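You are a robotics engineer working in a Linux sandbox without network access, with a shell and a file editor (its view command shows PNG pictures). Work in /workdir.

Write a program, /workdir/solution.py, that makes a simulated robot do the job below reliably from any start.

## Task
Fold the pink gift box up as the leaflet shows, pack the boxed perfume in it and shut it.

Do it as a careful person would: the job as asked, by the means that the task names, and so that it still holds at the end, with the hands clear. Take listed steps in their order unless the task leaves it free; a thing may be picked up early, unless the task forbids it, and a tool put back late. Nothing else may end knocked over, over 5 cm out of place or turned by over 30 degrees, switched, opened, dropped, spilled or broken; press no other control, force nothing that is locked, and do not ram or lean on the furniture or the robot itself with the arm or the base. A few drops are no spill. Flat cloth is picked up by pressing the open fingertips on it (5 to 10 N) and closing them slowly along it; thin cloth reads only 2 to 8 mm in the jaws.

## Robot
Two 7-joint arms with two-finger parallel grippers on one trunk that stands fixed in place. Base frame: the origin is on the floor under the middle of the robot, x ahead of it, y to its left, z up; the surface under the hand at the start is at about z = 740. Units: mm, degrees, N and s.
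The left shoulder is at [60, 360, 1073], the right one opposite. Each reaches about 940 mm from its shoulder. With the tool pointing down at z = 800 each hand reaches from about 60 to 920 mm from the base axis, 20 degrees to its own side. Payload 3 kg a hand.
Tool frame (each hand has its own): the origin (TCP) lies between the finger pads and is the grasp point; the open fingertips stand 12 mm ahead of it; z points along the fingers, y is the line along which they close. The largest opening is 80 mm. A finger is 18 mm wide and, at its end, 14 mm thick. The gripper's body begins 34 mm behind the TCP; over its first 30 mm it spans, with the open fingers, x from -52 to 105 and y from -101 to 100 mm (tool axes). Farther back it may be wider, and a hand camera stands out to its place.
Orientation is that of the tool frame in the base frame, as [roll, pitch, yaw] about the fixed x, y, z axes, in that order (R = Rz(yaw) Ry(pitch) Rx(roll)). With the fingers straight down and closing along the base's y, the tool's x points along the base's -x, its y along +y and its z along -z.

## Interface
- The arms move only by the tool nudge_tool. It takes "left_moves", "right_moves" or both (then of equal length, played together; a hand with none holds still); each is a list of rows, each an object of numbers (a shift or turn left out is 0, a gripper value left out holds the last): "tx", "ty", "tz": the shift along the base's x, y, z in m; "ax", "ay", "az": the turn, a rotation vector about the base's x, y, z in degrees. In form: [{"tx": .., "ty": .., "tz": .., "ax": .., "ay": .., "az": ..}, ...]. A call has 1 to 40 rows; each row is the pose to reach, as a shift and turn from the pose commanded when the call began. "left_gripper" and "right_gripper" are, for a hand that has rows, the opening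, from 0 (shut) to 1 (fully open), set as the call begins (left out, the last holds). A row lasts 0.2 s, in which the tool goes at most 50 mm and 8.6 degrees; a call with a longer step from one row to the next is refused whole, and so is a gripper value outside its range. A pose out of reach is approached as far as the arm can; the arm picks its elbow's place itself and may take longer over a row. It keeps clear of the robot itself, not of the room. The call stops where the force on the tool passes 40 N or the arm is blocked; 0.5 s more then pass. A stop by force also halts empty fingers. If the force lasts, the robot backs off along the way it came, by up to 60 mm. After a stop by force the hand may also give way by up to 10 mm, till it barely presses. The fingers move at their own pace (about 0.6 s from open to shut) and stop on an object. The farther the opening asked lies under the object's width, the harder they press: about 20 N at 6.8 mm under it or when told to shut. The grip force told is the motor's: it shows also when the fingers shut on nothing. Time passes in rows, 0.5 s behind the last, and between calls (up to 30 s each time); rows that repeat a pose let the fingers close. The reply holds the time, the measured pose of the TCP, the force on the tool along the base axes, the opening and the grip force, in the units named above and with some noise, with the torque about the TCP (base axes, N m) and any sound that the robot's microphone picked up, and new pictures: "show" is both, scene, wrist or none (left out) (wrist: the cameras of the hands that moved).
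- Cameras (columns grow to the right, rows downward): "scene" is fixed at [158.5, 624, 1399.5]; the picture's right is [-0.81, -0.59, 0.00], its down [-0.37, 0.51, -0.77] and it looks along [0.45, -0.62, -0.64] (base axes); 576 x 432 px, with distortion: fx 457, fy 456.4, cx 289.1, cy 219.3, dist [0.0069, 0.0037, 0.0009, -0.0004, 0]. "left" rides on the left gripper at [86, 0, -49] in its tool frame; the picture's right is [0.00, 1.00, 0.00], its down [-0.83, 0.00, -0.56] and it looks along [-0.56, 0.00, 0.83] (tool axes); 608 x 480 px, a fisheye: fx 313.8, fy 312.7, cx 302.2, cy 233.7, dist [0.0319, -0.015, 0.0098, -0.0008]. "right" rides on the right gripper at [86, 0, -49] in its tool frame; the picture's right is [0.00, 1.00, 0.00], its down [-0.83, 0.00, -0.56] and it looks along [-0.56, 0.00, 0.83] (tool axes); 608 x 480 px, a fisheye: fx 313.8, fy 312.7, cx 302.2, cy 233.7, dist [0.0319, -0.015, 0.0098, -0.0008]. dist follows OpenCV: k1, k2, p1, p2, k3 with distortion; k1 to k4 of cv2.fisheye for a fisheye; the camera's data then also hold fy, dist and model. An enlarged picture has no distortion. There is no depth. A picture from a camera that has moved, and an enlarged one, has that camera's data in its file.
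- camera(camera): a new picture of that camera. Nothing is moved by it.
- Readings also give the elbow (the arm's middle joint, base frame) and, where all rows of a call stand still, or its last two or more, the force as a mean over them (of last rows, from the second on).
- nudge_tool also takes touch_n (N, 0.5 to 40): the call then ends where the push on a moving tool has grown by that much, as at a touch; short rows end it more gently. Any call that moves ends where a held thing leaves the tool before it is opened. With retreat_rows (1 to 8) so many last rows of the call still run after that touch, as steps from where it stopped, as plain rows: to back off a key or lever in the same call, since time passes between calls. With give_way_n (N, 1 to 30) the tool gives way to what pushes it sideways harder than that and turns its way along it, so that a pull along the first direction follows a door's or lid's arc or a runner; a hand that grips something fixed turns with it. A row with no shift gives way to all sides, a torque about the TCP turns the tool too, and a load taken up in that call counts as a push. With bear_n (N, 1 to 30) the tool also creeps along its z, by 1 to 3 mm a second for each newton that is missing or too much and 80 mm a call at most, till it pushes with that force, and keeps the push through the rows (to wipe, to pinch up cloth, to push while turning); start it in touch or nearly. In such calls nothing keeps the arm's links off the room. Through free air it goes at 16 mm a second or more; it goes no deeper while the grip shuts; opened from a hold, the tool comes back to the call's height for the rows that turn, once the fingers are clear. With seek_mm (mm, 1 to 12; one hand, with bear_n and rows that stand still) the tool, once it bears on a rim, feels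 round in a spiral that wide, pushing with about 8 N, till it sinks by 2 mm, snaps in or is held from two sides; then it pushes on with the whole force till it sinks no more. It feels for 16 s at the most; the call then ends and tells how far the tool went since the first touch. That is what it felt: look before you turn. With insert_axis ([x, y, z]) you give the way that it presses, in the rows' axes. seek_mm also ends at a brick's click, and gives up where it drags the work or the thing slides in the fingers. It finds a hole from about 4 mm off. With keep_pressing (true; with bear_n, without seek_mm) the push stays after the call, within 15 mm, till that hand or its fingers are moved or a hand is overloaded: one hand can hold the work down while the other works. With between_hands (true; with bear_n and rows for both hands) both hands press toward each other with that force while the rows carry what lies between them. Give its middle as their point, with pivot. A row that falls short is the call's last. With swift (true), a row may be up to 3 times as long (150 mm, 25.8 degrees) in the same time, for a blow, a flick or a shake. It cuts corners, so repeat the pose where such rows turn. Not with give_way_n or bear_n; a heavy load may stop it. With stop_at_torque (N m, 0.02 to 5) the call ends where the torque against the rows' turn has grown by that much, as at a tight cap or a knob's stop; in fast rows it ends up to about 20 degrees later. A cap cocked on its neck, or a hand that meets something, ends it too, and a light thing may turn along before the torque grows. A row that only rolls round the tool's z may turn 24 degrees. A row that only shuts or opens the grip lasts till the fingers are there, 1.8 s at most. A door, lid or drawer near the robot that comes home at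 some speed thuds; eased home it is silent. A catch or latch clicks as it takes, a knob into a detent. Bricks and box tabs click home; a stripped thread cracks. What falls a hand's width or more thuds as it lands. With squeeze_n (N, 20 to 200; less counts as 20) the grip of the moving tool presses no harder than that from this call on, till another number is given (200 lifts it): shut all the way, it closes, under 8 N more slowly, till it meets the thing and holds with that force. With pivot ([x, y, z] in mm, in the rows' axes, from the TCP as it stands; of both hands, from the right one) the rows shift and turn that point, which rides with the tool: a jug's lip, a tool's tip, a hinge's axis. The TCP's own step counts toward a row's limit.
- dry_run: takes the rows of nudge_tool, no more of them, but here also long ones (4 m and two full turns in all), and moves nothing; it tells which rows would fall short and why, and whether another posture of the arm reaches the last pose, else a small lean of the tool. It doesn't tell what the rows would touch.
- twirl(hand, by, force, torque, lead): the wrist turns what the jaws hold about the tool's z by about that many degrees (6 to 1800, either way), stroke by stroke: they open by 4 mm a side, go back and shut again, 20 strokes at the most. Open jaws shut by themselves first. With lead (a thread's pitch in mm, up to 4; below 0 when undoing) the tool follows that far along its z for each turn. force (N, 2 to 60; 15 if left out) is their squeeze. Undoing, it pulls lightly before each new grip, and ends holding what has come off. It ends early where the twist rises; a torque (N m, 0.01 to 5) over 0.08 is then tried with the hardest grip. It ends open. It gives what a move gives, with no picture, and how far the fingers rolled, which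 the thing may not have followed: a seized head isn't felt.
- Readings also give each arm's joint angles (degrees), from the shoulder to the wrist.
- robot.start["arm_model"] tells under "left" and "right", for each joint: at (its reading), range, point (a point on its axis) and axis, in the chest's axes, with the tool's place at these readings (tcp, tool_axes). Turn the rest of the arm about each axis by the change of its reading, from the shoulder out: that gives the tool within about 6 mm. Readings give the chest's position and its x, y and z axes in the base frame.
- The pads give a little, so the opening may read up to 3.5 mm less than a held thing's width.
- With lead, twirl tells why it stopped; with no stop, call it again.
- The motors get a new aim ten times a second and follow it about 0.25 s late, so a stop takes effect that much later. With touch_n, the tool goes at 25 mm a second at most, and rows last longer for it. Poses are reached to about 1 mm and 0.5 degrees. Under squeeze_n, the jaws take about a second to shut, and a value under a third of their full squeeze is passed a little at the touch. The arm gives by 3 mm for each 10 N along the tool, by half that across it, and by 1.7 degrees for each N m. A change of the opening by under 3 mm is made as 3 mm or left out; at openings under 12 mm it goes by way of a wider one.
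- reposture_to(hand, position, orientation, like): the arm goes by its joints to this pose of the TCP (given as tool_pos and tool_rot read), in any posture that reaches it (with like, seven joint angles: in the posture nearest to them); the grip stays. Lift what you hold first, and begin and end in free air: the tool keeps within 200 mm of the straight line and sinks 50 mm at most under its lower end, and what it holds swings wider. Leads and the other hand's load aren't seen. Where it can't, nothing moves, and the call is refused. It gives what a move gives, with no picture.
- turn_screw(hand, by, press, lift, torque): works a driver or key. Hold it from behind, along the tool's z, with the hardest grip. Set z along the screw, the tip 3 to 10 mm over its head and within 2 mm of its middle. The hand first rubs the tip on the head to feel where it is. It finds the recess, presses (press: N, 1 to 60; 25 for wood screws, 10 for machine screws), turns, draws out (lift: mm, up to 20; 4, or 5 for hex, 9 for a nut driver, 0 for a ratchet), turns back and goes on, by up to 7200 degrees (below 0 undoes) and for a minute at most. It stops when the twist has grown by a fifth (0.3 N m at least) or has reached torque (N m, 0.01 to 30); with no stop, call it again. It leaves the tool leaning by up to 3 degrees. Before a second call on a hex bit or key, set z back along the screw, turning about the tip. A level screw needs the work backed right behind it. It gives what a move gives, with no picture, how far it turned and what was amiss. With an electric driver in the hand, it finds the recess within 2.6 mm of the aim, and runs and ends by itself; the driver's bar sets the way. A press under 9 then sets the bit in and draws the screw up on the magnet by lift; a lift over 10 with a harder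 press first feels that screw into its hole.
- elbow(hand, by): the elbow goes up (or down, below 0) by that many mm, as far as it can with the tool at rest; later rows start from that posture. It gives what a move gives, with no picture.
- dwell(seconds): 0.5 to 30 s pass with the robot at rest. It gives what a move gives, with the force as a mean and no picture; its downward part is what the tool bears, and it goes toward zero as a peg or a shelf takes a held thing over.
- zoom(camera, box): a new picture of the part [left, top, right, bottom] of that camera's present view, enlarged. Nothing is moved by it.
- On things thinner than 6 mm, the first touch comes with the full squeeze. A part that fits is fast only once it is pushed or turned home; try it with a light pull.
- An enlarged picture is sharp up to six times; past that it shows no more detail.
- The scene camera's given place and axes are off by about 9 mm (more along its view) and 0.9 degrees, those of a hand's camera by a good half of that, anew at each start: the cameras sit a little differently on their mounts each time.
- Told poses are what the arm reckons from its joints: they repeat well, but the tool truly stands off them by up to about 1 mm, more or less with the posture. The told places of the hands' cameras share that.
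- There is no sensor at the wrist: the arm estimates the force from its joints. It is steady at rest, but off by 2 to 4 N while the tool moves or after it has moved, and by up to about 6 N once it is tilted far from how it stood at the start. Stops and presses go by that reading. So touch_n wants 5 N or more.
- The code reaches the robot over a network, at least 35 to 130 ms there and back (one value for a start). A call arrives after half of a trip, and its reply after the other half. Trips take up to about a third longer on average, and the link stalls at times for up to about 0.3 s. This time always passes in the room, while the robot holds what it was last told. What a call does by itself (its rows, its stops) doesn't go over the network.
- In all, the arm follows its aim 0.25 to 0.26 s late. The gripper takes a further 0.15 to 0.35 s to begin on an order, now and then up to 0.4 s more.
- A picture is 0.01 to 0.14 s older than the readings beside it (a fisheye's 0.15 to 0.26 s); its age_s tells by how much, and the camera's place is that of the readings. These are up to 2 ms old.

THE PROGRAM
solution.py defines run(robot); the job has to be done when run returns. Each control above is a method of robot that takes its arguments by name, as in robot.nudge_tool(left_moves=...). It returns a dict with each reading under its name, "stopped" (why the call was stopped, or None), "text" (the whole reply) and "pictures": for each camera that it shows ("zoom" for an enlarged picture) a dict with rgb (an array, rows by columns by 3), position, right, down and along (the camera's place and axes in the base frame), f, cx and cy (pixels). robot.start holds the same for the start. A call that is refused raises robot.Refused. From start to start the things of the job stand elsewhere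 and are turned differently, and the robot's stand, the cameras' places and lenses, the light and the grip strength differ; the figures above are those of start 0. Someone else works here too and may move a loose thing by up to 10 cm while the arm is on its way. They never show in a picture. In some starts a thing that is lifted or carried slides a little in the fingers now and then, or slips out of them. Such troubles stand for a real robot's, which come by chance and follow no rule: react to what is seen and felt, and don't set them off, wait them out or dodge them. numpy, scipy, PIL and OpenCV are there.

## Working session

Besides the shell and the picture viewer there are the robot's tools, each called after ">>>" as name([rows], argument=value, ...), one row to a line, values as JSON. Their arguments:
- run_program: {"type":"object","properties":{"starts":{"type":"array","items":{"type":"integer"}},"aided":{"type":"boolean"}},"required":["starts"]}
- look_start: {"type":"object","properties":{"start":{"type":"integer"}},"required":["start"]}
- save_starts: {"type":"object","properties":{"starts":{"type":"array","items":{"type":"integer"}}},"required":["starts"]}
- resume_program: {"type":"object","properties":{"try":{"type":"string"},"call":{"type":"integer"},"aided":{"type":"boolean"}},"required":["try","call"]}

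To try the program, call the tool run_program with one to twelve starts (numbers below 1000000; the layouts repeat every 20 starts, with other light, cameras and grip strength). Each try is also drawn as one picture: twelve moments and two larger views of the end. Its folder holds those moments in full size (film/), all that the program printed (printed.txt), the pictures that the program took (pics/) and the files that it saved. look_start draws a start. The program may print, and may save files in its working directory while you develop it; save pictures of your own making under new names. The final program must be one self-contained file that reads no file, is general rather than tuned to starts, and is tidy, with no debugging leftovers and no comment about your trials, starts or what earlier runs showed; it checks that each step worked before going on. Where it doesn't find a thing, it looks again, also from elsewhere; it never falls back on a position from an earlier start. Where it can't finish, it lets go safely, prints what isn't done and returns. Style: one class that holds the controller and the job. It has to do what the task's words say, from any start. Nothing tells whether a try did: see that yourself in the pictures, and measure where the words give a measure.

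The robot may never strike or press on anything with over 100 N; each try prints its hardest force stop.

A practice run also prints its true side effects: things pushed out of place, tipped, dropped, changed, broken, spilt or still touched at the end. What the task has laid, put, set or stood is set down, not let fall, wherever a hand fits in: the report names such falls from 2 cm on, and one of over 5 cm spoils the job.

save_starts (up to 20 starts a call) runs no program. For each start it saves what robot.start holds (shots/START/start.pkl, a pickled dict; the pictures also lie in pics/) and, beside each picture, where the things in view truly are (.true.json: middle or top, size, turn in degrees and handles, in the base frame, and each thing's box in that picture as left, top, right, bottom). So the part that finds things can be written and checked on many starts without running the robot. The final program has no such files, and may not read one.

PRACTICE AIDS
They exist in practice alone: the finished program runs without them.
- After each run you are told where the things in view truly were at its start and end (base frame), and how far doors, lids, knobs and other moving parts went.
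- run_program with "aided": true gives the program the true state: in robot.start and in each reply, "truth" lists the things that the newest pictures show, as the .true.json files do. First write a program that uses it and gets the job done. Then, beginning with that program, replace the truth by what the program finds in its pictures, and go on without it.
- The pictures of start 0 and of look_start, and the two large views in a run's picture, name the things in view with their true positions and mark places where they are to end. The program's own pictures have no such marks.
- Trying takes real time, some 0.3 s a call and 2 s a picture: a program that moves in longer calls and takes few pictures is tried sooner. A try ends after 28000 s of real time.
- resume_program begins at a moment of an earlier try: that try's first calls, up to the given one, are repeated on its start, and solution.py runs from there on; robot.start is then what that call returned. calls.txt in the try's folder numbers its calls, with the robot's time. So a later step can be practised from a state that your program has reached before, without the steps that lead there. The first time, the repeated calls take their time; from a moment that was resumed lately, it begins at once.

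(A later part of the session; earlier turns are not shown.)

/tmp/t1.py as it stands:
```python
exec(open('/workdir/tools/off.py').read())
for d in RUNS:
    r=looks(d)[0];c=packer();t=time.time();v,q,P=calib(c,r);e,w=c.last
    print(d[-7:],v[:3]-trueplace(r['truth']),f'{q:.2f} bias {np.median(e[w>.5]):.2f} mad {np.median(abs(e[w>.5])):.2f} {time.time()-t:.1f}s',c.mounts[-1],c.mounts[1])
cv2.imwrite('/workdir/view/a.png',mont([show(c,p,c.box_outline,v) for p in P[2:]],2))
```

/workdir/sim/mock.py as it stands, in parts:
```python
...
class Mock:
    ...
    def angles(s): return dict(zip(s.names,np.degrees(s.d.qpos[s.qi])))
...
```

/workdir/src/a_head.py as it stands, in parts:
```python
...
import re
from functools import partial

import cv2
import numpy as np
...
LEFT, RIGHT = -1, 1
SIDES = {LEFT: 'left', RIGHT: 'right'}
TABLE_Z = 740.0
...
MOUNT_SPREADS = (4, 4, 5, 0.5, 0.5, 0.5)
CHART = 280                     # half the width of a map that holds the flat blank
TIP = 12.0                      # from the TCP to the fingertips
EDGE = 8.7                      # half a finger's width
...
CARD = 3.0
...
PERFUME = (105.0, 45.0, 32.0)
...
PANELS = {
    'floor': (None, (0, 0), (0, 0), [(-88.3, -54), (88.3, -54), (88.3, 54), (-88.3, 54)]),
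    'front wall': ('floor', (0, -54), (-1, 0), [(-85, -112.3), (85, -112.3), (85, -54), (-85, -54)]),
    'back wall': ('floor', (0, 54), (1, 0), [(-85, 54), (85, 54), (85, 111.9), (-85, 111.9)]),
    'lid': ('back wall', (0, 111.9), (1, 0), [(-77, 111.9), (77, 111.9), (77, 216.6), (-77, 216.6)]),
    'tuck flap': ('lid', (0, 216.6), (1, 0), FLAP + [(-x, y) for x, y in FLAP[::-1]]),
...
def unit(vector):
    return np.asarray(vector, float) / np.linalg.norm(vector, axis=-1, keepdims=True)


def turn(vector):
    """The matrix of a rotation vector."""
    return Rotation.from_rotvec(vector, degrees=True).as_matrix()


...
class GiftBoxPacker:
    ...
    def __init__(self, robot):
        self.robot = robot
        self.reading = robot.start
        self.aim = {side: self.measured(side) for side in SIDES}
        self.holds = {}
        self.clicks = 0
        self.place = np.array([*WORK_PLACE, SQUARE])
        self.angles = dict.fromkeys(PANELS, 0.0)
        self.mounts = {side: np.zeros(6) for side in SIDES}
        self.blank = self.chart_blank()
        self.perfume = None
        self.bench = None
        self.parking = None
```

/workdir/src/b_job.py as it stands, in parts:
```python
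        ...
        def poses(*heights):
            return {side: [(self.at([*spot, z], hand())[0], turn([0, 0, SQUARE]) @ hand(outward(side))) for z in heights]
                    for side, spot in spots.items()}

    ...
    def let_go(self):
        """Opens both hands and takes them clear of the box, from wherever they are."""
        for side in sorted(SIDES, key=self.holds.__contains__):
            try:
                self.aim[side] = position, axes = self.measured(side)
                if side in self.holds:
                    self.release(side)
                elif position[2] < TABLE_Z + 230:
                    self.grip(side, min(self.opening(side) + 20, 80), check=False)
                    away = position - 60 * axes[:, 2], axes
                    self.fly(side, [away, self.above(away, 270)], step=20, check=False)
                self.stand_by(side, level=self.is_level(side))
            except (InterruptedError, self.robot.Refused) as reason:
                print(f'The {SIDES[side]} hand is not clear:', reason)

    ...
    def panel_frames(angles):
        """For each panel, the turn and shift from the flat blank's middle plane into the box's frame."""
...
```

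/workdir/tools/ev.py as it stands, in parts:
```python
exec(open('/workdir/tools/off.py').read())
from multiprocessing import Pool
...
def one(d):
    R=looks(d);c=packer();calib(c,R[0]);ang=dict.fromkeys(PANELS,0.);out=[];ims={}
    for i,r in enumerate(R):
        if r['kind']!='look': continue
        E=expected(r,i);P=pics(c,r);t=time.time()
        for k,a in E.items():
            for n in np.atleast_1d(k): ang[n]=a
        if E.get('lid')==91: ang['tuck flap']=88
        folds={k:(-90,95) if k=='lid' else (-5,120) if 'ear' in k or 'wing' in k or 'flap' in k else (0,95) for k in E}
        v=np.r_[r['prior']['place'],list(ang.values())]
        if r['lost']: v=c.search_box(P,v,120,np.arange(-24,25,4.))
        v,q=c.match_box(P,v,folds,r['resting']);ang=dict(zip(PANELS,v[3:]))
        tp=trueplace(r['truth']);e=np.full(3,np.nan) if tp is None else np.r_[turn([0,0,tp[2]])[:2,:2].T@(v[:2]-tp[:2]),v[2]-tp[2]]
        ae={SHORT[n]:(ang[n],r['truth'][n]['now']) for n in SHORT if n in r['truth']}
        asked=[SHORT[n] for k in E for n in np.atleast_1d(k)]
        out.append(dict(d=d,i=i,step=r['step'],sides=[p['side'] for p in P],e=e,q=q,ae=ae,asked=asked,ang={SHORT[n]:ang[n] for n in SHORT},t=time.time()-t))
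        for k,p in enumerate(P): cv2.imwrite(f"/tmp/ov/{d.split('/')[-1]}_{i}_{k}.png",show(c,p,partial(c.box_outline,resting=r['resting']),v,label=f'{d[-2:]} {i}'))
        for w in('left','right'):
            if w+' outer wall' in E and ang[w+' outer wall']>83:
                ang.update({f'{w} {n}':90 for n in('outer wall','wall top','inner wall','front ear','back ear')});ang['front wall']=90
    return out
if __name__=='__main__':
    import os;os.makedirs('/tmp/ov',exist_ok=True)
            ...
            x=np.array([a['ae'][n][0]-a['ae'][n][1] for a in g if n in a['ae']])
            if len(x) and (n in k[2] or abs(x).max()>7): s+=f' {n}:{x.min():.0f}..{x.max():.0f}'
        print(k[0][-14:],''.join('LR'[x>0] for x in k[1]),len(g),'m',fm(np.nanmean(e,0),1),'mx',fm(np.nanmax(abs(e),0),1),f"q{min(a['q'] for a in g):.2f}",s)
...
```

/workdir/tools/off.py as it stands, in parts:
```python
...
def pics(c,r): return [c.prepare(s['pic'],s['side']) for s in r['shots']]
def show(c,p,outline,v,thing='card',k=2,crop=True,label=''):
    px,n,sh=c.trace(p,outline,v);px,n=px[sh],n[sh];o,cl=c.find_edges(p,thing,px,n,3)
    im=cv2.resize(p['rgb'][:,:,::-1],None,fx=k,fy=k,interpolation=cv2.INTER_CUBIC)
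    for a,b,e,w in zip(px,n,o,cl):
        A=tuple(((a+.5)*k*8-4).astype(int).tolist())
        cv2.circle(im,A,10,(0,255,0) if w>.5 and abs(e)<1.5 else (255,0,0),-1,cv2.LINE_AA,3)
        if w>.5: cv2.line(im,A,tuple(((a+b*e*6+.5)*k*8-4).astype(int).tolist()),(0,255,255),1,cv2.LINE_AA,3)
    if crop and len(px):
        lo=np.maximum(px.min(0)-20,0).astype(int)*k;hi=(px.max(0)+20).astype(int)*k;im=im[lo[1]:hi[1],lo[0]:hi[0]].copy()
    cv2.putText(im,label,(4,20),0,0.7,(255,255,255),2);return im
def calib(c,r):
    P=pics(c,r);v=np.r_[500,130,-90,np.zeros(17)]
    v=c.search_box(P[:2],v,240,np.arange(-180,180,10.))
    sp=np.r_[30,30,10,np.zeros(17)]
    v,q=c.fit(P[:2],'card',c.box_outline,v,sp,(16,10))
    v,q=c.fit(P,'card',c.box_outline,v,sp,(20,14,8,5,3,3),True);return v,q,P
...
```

View /workdir/view/a.png

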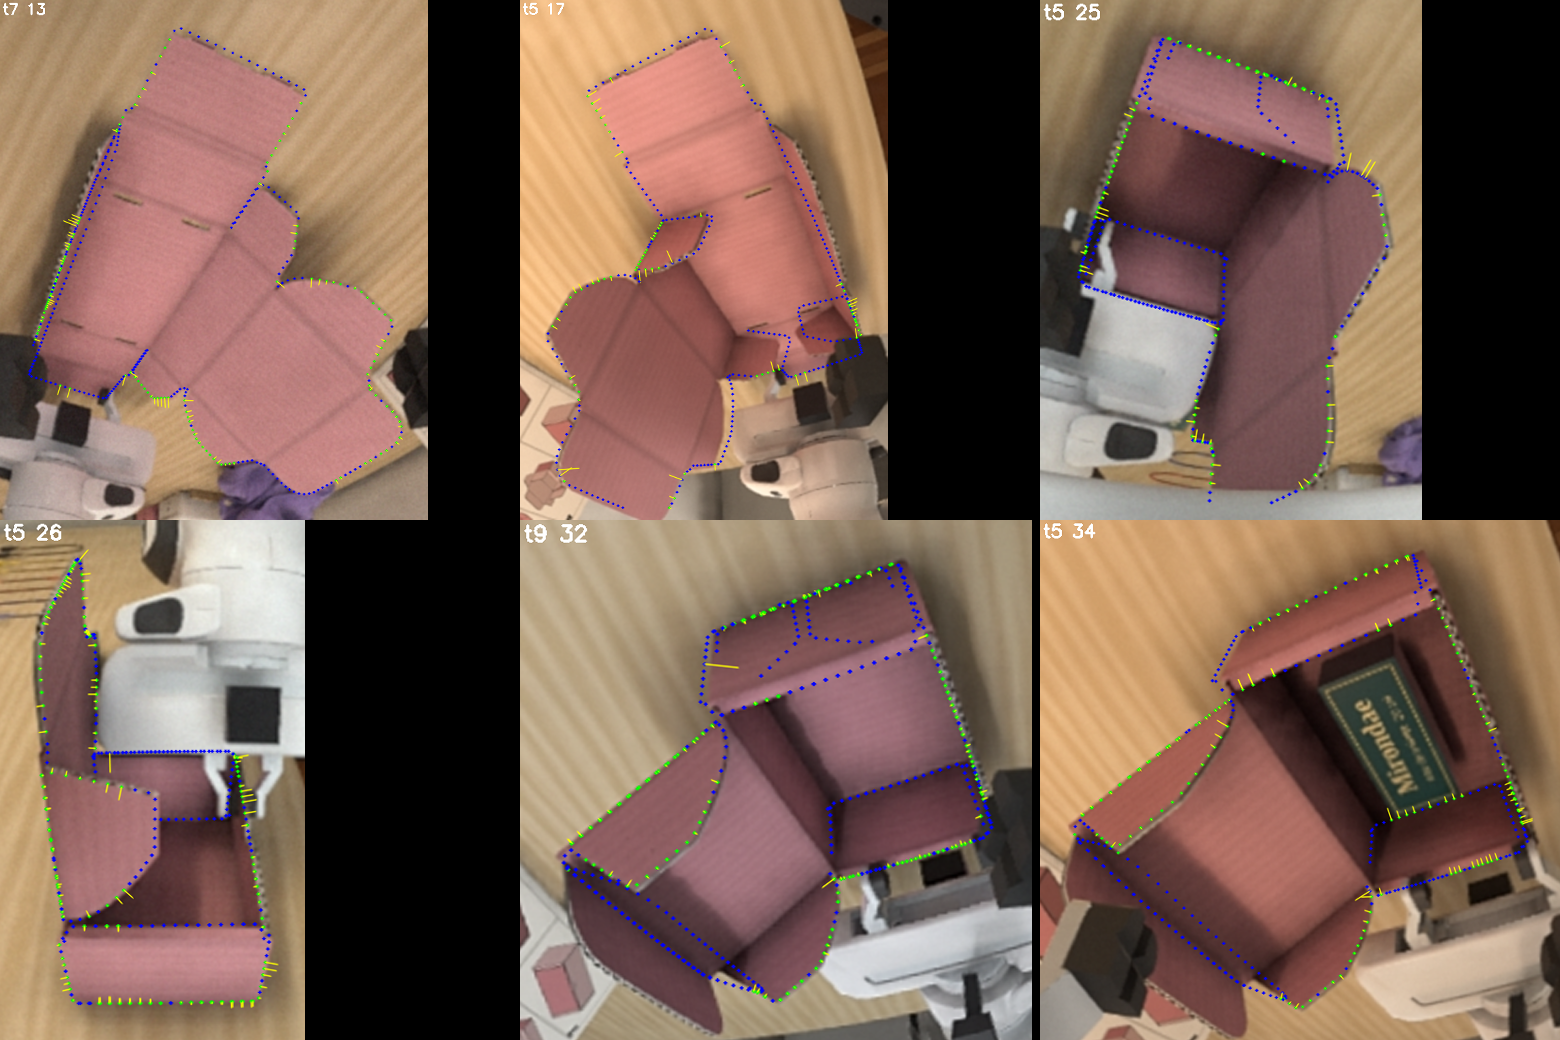

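```bash
cd /workdir && cat > src/e_fit.py <<'EOF'

    # ------------------------------------------------------------------ pictures

    @staticmethod
    def prepare(picture, side):
        """Adds maps of the colours that matter, with the colour cast taken out by the table's wood."""
        smooth = cv2.GaussianBlur(picture['rgb'].astype(np.float32), (0, 0), 0.8) + 8
        red, blue = (np.log(smooth[..., index] / smooth[..., 1]) for index in (0, 2))
        table = (blue < -0.17) & (red > 0.03) & (red < 0.33)
        cast = [np.median(red[table]) - 0.18, 0, np.median(blue[table]) + 0.28] if table.mean() > 0.03 else [0, 0, 0]
        smooth, red, blue = smooth / np.exp(cast), red - cast[0], blue - cast[2]
        pink = np.clip((red + 0.65 * blue - 0.11) / 0.12, 0, 1) * (blue > -0.22) * (blue < 0.17)
        wood = (blue < -0.17) & (blue > -0.42) & (abs(red + 0.65 * blue) < 0.09)
        green = np.clip(-20 * red, 0, 1) * (blue < 0.15) * (smooth[..., 1] > 16)
        return dict(picture, side=side, tones=np.log(np.moveaxis(smooth, 2, 0)), wood=wood * 1.0,
                    pink=pink - wood, pink_shade=smooth @ [0.78, -1.41, 0.63],
                    green=green - wood - pink, green_shade=smooth @ [-1, 0.6, 0.4])

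    @staticmethod
    def sample(image, pixels):
        return map_coordinates(image, [pixels[..., 1], pixels[..., 0]], order=1)

    def camera(self, picture, mount=None):
        """The camera's place and axes, corrected for how it sits on its mount."""
        mount = self.mounts[picture['side']] if mount is None else mount
        axes = np.transpose([picture['right'], picture['down'], picture['along']])
        return picture['position'] + axes @ mount[:3], axes @ turn(mount[3:])

    def project(self, picture, points, mount=None):
        eye, axes = self.camera(picture, mount)
        x, y, z = np.moveaxis((points - eye) @ axes, -1, 0)
        off_axis = np.arctan2(np.hypot(x, y), z).clip(0, 1.6)
        scale = off_axis * np.polyval([*picture['dist'][::-1], 1], off_axis ** 2) / (np.hypot(x, y) + 1e-9)
        return np.stack([picture['cx'] + picture['f'] * scale * x, picture['cy'] + picture['fy'] * scale * y], -1)

    def find_edges(self, picture, colour, pixels, normals, reach):
        """How far along each normal the colour ends, and how clearly (0 to 1)."""
        steps = np.arange(-reach - 3, reach + 3.1, 0.5)
        lines = pixels[:, None] + steps[:, None] * normals[:, None]
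        shade = self.sample(picture[f'{colour}_shade'], lines)
        inside = self.sample(picture[colour], lines)[:, :-12] > (0.5 if colour == 'pink' else -0.5)
        fall = (shade[:, 3:-9] - shade[:, 9:-3]).clip(0)
        best = np.argmax(fall * inside * np.exp(-0.5 * (steps[6:-6] / reach) ** 2), axis=1).clip(1, fall.shape[1] - 2)
        index = np.arange(len(best))
        before, peak, after = (fall[index, best + shift] for shift in (-1, 0, 1))
        offsets = steps[best + 6] + ((after - before) / (4 * (2 * peak - before - after).clip(1e-3))).clip(-0.5, 0.5)
        share = peak / np.maximum(abs(shade[index, best]), abs(shade[index, best + 12])).clip(12)
        return offsets, np.clip((share - 0.22) / 0.2, 0, 1) * inside[index, best] * (peak >= np.maximum(before, after))

    # ------------------------------------------------------------------ matching shapes to pictures

    @staticmethod
    def make_shape(colour, outlines, thickness, is_coloured, poses):
        """Convex slabs, given by their bounding planes and by points along their edges."""
        planes, edges = [], []
        for part, outline in enumerate(outlines):
            corners = np.c_[outline, np.zeros(len(outline))]
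            planes += [(0, 0, way, thickness / 2, part, True) for way in (-1, 1)]
            for start, end in zip(corners, np.roll(corners, -1, axis=0)):
                normal, half = np.cross(unit(end - start), [0, 0, 1]), np.array([0, 0, thickness / 2])
                planes.append((*normal, normal @ start, part, is_coloured(part, start, end)))
                for first, last in ((start + half, end + half), (start - half, end - half), (start - half, start + half)):
                    count = int(np.linalg.norm(last - first) / 6)
                    edges += [(*(first + (last - first) * (step + 0.5) / count), *unit(last - first), part)
                              for step in range(count)]
        planes, edges = np.array(planes), np.array(edges)
        return SimpleNamespace(colour=colour, poses=poses, normals=planes[:, :3], levels=planes[:, 3],
                               plane_parts=planes[:, 4].astype(int), coloured=np.r_[planes[:, 5], 0],
                               points=edges[:, :3], tangents=edges[:, 3:6], parts=edges[:, 6].astype(int))

    @staticmethod
    def is_crease(part, start, end):
        name = list(PANELS)[part]
        return any(abs(np.cross([start, end] - np.r_[point, 0], [*axis, 0])).max() < 0.1
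                   for child, (parent, point, axis, _) in PANELS.items() if parent and name in (child, parent))

    def panel_poses(self, values):
        """Each panel's turn and shift from the flat blank into the base frame, from the box's place and angles."""
        frames = self.panel_frames(dict(zip(PANELS, values[3:])))
        axes, shifts = (np.array([frames[name][item] for name in PANELS]) for item in (0, 1))
        spin = turn([0, 0, values[2]]) @ frames[self.resting][0].T
        return spin @ axes, (shifts - frames[self.resting][1]) @ spin.T + [*values[:2], TABLE_Z + CARD / 2]

    @staticmethod
    def carton_poses(values):
        """The perfume's turn and shift, from its x, y, yaw, pitch, roll and height over the table."""
        axes = Rotation.from_euler('ZYX', values[2:5], degrees=True).as_matrix()
        return axes[None], np.array([[*values[:2], TABLE_Z + values[5]]])

    @staticmethod
    def edge_points(shape, values, chosen=slice(None)):
        axes, shifts = (item[shape.parts[chosen]] for item in shape.poses(values))
        return np.einsum('nij,nj->ni', axes, shape.points[chosen]) + shifts

    def trace(self, picture, shape, values):
        """The edge points in sight: their numbers, pixels and normals, and at which the colour ends that way."""
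        def first_hits(targets):
            slopes = normals @ (targets - eye).T + 1e-9
            ranges = gaps[:, None] / slopes
            entries = np.where(slopes < 0, ranges, 0)
            near = np.maximum.reduceat(entries, firsts)
            near[near > np.minimum.reduceat(np.where(slopes > 0, ranges, np.inf), firsts)] = np.inf
            nearest = near.min(axis=0)
            return np.where(nearest < np.inf, np.argmax(entries == nearest, axis=0), -1)

        eye = self.camera(picture)[0]
        axes, shifts = shape.poses(values)
        firsts = np.flatnonzero(np.diff(shape.plane_parts, prepend=-1))
        normals = np.einsum('nij,nj->ni', axes[shape.plane_parts], shape.normals)
        gaps = shape.levels + np.sum(normals * (shifts[shape.plane_parts] - eye), axis=1)
        points = self.edge_points(shape, values)
        pixel_size = np.linalg.norm(points - eye, axis=1, keepdims=True) / picture['f']
        across = unit(np.cross(points - eye, np.einsum('nij,nj->ni', axes[shape.parts], shape.tangents))) * pixel_size
        close = np.array([first_hits(points + way * across) for way in (-0.01, 0.01)])
        pixels = self.project(picture, points)
        framed = np.all((pixels > 8) & (pixels < np.subtract(picture['wood'].shape[::-1], 9)), axis=1)
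        chosen = np.flatnonzero((close[0] != close[1]) & framed)
        wide = np.array([first_hits(points[chosen] + way * across[chosen]) for way in (-2, 2)])
        colours = shape.coloured[wide]
        ending = (colours[0] != colours[1]) & np.all(colours == shape.coloured[close[:, chosen]], axis=0)
        shown = ending | colours.all(axis=0) & (np.sum(normals[wide[0]] * normals[wide[1]], axis=1) < 0.7)
        ways = np.where(colours[0, :, None], across[chosen], -across[chosen])
        outward_normals = unit(self.project(picture, points[chosen] + ways) - pixels[chosen])
        return chosen[shown], pixels[chosen][shown], outward_normals[shown], ending[shown]

    def fit(self, pictures, shape, guess, spreads, reaches, calibrate=False):
        """Draws a shape's edges on to those in the pictures. Returns its values and the share of edges found."""
        def pixels_at(picture, tried, chosen):
            mount = tried[-12:].reshape(2, 6)[int(picture['side'] == RIGHT)]
            return self.project(picture, self.edge_points(shape, tried[:-12], chosen), mount)

        values = np.r_[guess, self.mounts[LEFT], self.mounts[RIGHT]]
        likely = np.r_[guess, np.zeros(12)]
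        spreads = np.r_[spreads, np.tile(MOUNT_SPREADS, 2) * calibrate]
        free = np.flatnonzero(spreads)
        for reach in reaches:
            rows = []
            for picture in pictures:
                *traced, ending = self.trace(picture, shape, values[:-12])
                chosen, pixels, normals = (item[ending] for item in traced)
                slopes = [np.sum((pixels_at(picture, values + nudge, chosen) - pixels) * normals, axis=1) / 0.01
                          for nudge in 0.01 * np.eye(len(values))[free]]
                rows.append(np.column_stack([*self.find_edges(picture, shape.colour, pixels, normals, reach), *slopes]))
            offsets, clarity, *slopes = np.vstack(rows).T
            slopes, change = np.array(slopes), np.zeros(len(free))
            for tolerance in np.linspace(reach, reach / 2, 6):
                weights = clarity / (1 + ((offsets - change @ slopes) / tolerance) ** 2) ** 2 / (1.5 + reach / 3) ** 2
                change = np.linalg.solve(weights * slopes @ slopes.T + np.diag(spreads[free] ** -2),
                                         weights * slopes @ offsets + (likely - values)[free] / spreads[free] ** 2)
            values[free] += change
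            self.mounts = dict(zip(SIDES, values[-12:].reshape(2, 6)))
        self.last = offsets - change @ slopes, clarity
        return values[:-12].copy(), np.sum(clarity * (abs(offsets - change @ slopes) < 1.5)) / max(len(offsets), 25)

    def likeness(self, pictures, values, gap):
        """Counts the points on the box's edges where the pictures show an edge, less those where they show none."""
        total = 0.0
        for picture in pictures:
            _, pixels, normals, ending = self.trace(picture, self.blank, values)
            beside = np.array([pixels - gap * normals, pixels + gap * normals])
            inside, outside = self.sample(picture['pink'], beside)
            contrast = np.linalg.norm([np.subtract(*self.sample(tone, beside)) for tone in picture['tones']], axis=0)
            edge = np.clip(contrast / (0.2 + gap / 50), 0, 1)
            total += np.sum(np.where(ending, inside * np.where(inside > 0, edge - 0.5, 0.7),
                                     np.minimum(inside, outside).clip(0) * (edge - 0.4) * (gap < 4) / 2))
        return total

    def search(self, pictures, colour, points, middle, reach, turns):
        """The place (x, y, yaw) within reach of `middle` where most of a body's points show its colour."""
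        steps = np.arange(-reach, reach + 1, 6 + reach / 30)
        shifts = np.stack(np.meshgrid(middle[0] + steps, middle[1] + steps, 0), -1).reshape(-1, 1, 3)
        scores = np.array([sum(self.sample(picture[colour], self.project(picture, points @ turn([0, 0, yaw]).T + shifts))
                               for picture in pictures).mean(axis=1) for yaw in turns])
        best_turn, best_shift = np.unravel_index(scores.argmax(), scores.shape)
        return np.array([*shifts[best_shift, 0, :2], turns[best_turn]])

    def search_box(self, pictures, values, reach, turns):
        points = self.edge_points(self.blank, np.r_[0, 0, 0, values[3:]], slice(0, None, 11))
        return np.r_[self.search(pictures, 'pink', points, values, reach, values[2] + turns), values[3:]]

    def match_box(self, pictures, values, folds):
        """Fits the box's place and angles; `folds` gives the creases that may stand anywhere in a range."""
        guess = values.copy()
        for gap, reaches in ((7, (14, 9, 6)), (2.5, (5, 3, 3))):
            for names, (low, high) in folds.items():
                chosen = np.r_[[False] * 3, np.isin(list(PANELS), names)]
                values = max((np.where(chosen, angle, values) for angle in np.arange(low + 0.01, high + 1, gap * 0.6)),
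                             key=lambda tried: self.likeness(pictures, tried, gap) - abs(tried - guess)[chosen].max() / 40)
            spreads = np.r_[15, 15, 6, np.where(np.isin(values[3:], (0, 90)), 0, 4)]
            values, share = self.fit(pictures, self.blank, values, spreads, reaches)
        return values, share
EOF
python - <<'EOF'
p='/workdir/src/a_head.py';s=open(p).read()
s=s.replace("from functools import partial\n","from functools import partial\nfrom types import SimpleNamespace\n")
s=s.replace("CHART = 280                     # half the width of a map that holds the flat blank\n","")
s=s.replace("        self.blank = self.chart_blank()\n","""        self.resting = 'floor'
        outlines = [outline for *_, outline in PANELS.values()]
        self.blank = self.make_shape('pink', outlines, CARD, self.is_crease, self.panel_poses)
        outline = np.multiply([(-1, -1), (1, -1), (1, 1), (-1, 1)], PERFUME[:2]) / 2
        self.carton = self.make_shape('green', [outline], PERFUME[2], lambda *_: True, self.carton_poses)
""")
open(p,'w').write(s)
p='/workdir/tools/off.py';s=open(p).read()
s=s.replace("def show(c,p,outline,v,thing='card',","def show(c,p,shape,v,").replace("px,n,sh=c.trace(p,outline,v);px,n=px[sh],n[sh];o,cl=c.find_edges(p,thing,px,n,3)","_,px,n,en=c.trace(p,shape,v);o,cl=c.find_edges(p,shape.colour,px,n,3)")
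s=s.replace("for a,b,e,w in zip(px,n,o,cl):","for a,b,e,w,z in zip(px,n,o,cl*en,en):").replace("else (255,0,0),-1","else (255,0,0) if z else (255,255,255),-1").replace("'card',c.box_outline","c.blank")
open(p,'w').write(s)
p='/workdir/tools/ev.py';s=open(p).read()
s=s.replace("v,q=c.match_box(P,v,folds,r['resting'])","c.resting=r['resting'];v,q=c.match_box(P,v,folds)").replace("partial(c.box_outline,resting=r['resting'])","c.blank")
s=s.replace("ang['front wall']=90\n","ang['front wall']=90\n                if w=='left': ang['back wall']=90;ang['lid']=0.1\n")
s=s.replace("abs(x).max()>7)","abs(x).max()>9)")
open(p,'w').write(s)
EOF
sed -i 's/c.box_outline/c.blank/' /tmp/t1.py; export OMP_NUM_THREADS=1 OPENBLAS_NUM_THREADS=1; python /tmp/t1.py | cut -c1-62; python -W ignore tools/ev.py
```

```text
start12 [-0.5  0.5  0.1] 0.67 bias 0.02 mad 0.24 1.5s [ 2.4  2
start13 [-0.3 -0.3 -0.1] 0.66 bias 0.03 mad 0.22 1.6s [ 0.8  2
start15 [ 73.5 -22.5 117.8] 0.05 bias -0.00 mad 0.38 1.5s [ 0.
start16 [ -3.9 -62.7 126.6] 0.04 bias 0.24 mad 0.55 1.5s [ 2.1
start17 [ 48.6 -20.9 126.3] 0.07 bias 0.03 mad 0.46 1.5s [ 0.7
_start5 [ 2.4  0.5 -0. ] 0.54 bias 0.03 mad 0.27 1.4s [ 0.3  1
_start6 [ 68.1 -45.2 119.1] 0.04 bias 0.13 mad 0.37 1.5s [-0.7
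_start7 [  0.4 -86.1 120. ] 0.03 bias 0.12 mad 0.30 1.5s [ 0.2
_start1 [-0.8  0.   0.2] 0.65 bias 0.05 mad 0.23 1.4s [ 0.1  4
_start9 [-0.1 -0.2 -0. ] 0.66 bias 0.03 mad 0.19 1.5s [ 1.6 -1
square_blank LR 29 m -1.5,0.4,-0.2 mx 15.7,16.3,9.8 q0.02 
lift_walls L 11 m -3.4,-0.7,0.7 mx 5.7,4.1,3.6 q0.00  F:-1..42
lift_walls LR 10 m 0.4,1.4,-0.1 mx 5.5,10.0,0.8 q0.16 
_to_work_place LR 23 m 1.4,3.3,-0.4 mx 16.8,10.1,3.1 q0.07 
old_front_wall L 10 m -2.6,0.2,0.1 mx 12.8,6.2,0.7 q0.24  F:-4..13
old_front_wall L 10 m -2.9,0.8,-0.0 mx 12.4,6.1,0.7 q0.14  F:-2..12
fold_back_wall L 10 m -2.8,1.0,0.1 mx 12.4,7.2,0.6 q0.25  B:-0..1
_back_ear(-1,) L 10 m -2.9,1.3,0.1 mx 11.7,7.3,0.7 q0.32  B:-0..2 lbe:-1..4
front_ear(-1,) L 10 m -2.4,0.9,0.1 mx 11.5,7.0,0.5 q0.25  lfe:-3..5
d_back_ear(1,) R 10 m 3.7,1.3,-0.2 mx 8.9,12.3,0.9 q0.30 
d_back_ear(1,) R 10 m 3.5,1.9,-0.3 mx 9.5,12.8,1.0 q0.27  B:1..3
d_back_ear(1,) R 10 m 2.4,1.5,-0.2 mx 7.3,11.6,0.8 q0.32  B:0..1 rbe:-3..3
_front_ear(1,) R 10 m 2.2,1.4,-0.0 mx 7.0,11.1,1.1 q0.27  rfe:-9..-0
_side_wall(1,) R 10 m 2.0,1.6,-0.2 mx 7.8,11.3,1.1 q0.29  B:1..3
_side_wall(1,) LR 12 m -0.2,1.0,-0.0 mx 6.4,9.5,0.9 q0.20  ro:-51..0 rt:-38..0 ri:-65..-0
_side_wall(1,) R 11 m 2.1,1.6,-0.1 mx 7.4,11.0,1.1 q0.20  F:-14..1 ro:-51..0 ri:-65..-65
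_side_wall(1,) R 10 m 1.8,1.6,-0.4 mx 8.0,11.8,1.3 q0.17  F:-14..1 rfe:-13..-3 ro:-30..5 rt:-35..4 ri:-39..0
side_wall(-1,) LR 10 m -1.9,1.0,-0.1 mx 11.2,3.9,1.0 q0.22  rfe:-13..0 rbe:-9..1 ro:-30..0 rt:-24..4 ri:-29..0
side_wall(-1,) L 10 m -2.0,1.2,0.1 mx 11.7,7.1,0.5 q0.30  rfe:-13..0 rbe:-9..1 ro:-30..6 rt:-23..4 ri:-29..0
side_wall(-1,) L 10 m -1.7,1.2,0.3 mx 9.4,7.2,0.8 q0.21  lfe:-10..-1 rfe:-13..0 rbe:-9..0 lo:-14..5 ro:-30..8 lt:-68..1 rt:-23..4 li:-70..-1 ri:-29..0
fold_wing(-1,) L 10 m 3.5,-1.3,0.3 mx 8.3,11.0,0.8 q0.35  rfe:-13..0 rbe:-9..0 lo:-11..0 ro:-30..8 lt:-67..2 rt:-24..4 li:-70..1 ri:-29..0
fold_wing(1,) R 10 m 1.7,2.7,-0.1 mx 9.1,11.7,1.1 q0.27  lo:-11..0 lt:-74..-5 rt:-24..4 li:-64..5 ri:-29..-0
fold_wing(1,) R 10 m -4.5,-1.8,0.1 mx 11.8,11.6,0.4 q0.32  lt:-71..-5 rt:-24..4 li:-61..5 ri:-29..-0 rw:-5..0
fold_flap R 10 m 1.6,2.2,-0.1 mx 9.4,12.2,1.0 q0.27  LID:-7..2 TUCK:-1..40 rfe:-9..0 lt:-70..-5 rt:-24..4 li:-61..5 ri:-29..-0
pack_perfume R 9 m 0.8,1.7,-0.1 mx 5.7,9.8,0.7 q0.28  B:1..12 LID:-19..1 lt:-70..-5 rt:-24..4 li:-62..6 ri:-29..-0
shut_lid R 10 m 2.0,2.1,-0.4 mx 10.1,14.3,2.1 q0.34  B:-1..11 LID:-15..14 TUCK:-1..41 lt:-69..-5 rt:-24..4 li:-60..6 ri:-29..-0 lw:-16..2
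shut_lid LR 11 m 2.3,-0.1,0.7 mx 10.6,2.8,5.1 q0.21  LID:-16..8 TUCK:-6..20 ro:-29..0 lt:-68..-5 rt:-24..4 li:-59..6 ri:-29..-0
shut_lid LR 2 m 1.9,-0.6,0.3 mx 3.8,1.3,0.9 q0.36  TUCK:17..17 ro:-26..0 rt:-22..3 ri:-25..-3
shut_lid R 2 m 1.3,-2.1,0.5 mx 3.5,4.4,1.1 q0.34  TUCK:-11..14 rt:-22..3 ri:-25..-3
lift_walls LR 2 m -1.3,-7.3,-1.0 mx 4.0,14.2,2.4 q0.09 
pack_perfume LR 3 m 1.6,1.4,-0.0 mx 2.5,2.4,0.1 q0.25  TUCK:-1..47 lt:-70..-5 rt:-23..-13 li:-60..5 ri:-29..-16
pack_perfume R 3 m 0.8,1.6,-0.0 mx 2.5,2.7,0.2 q0.27  TUCK:-1..47 lt:-66..-5 rt:-23..-13 li:-56..5 ri:-29..-16
_to_work_place L 2 m -0.0,0.1,0.2 mx 0.5,0.4,0.3 q0.52 
t 0.6719186834990978 2.457157850265503
```

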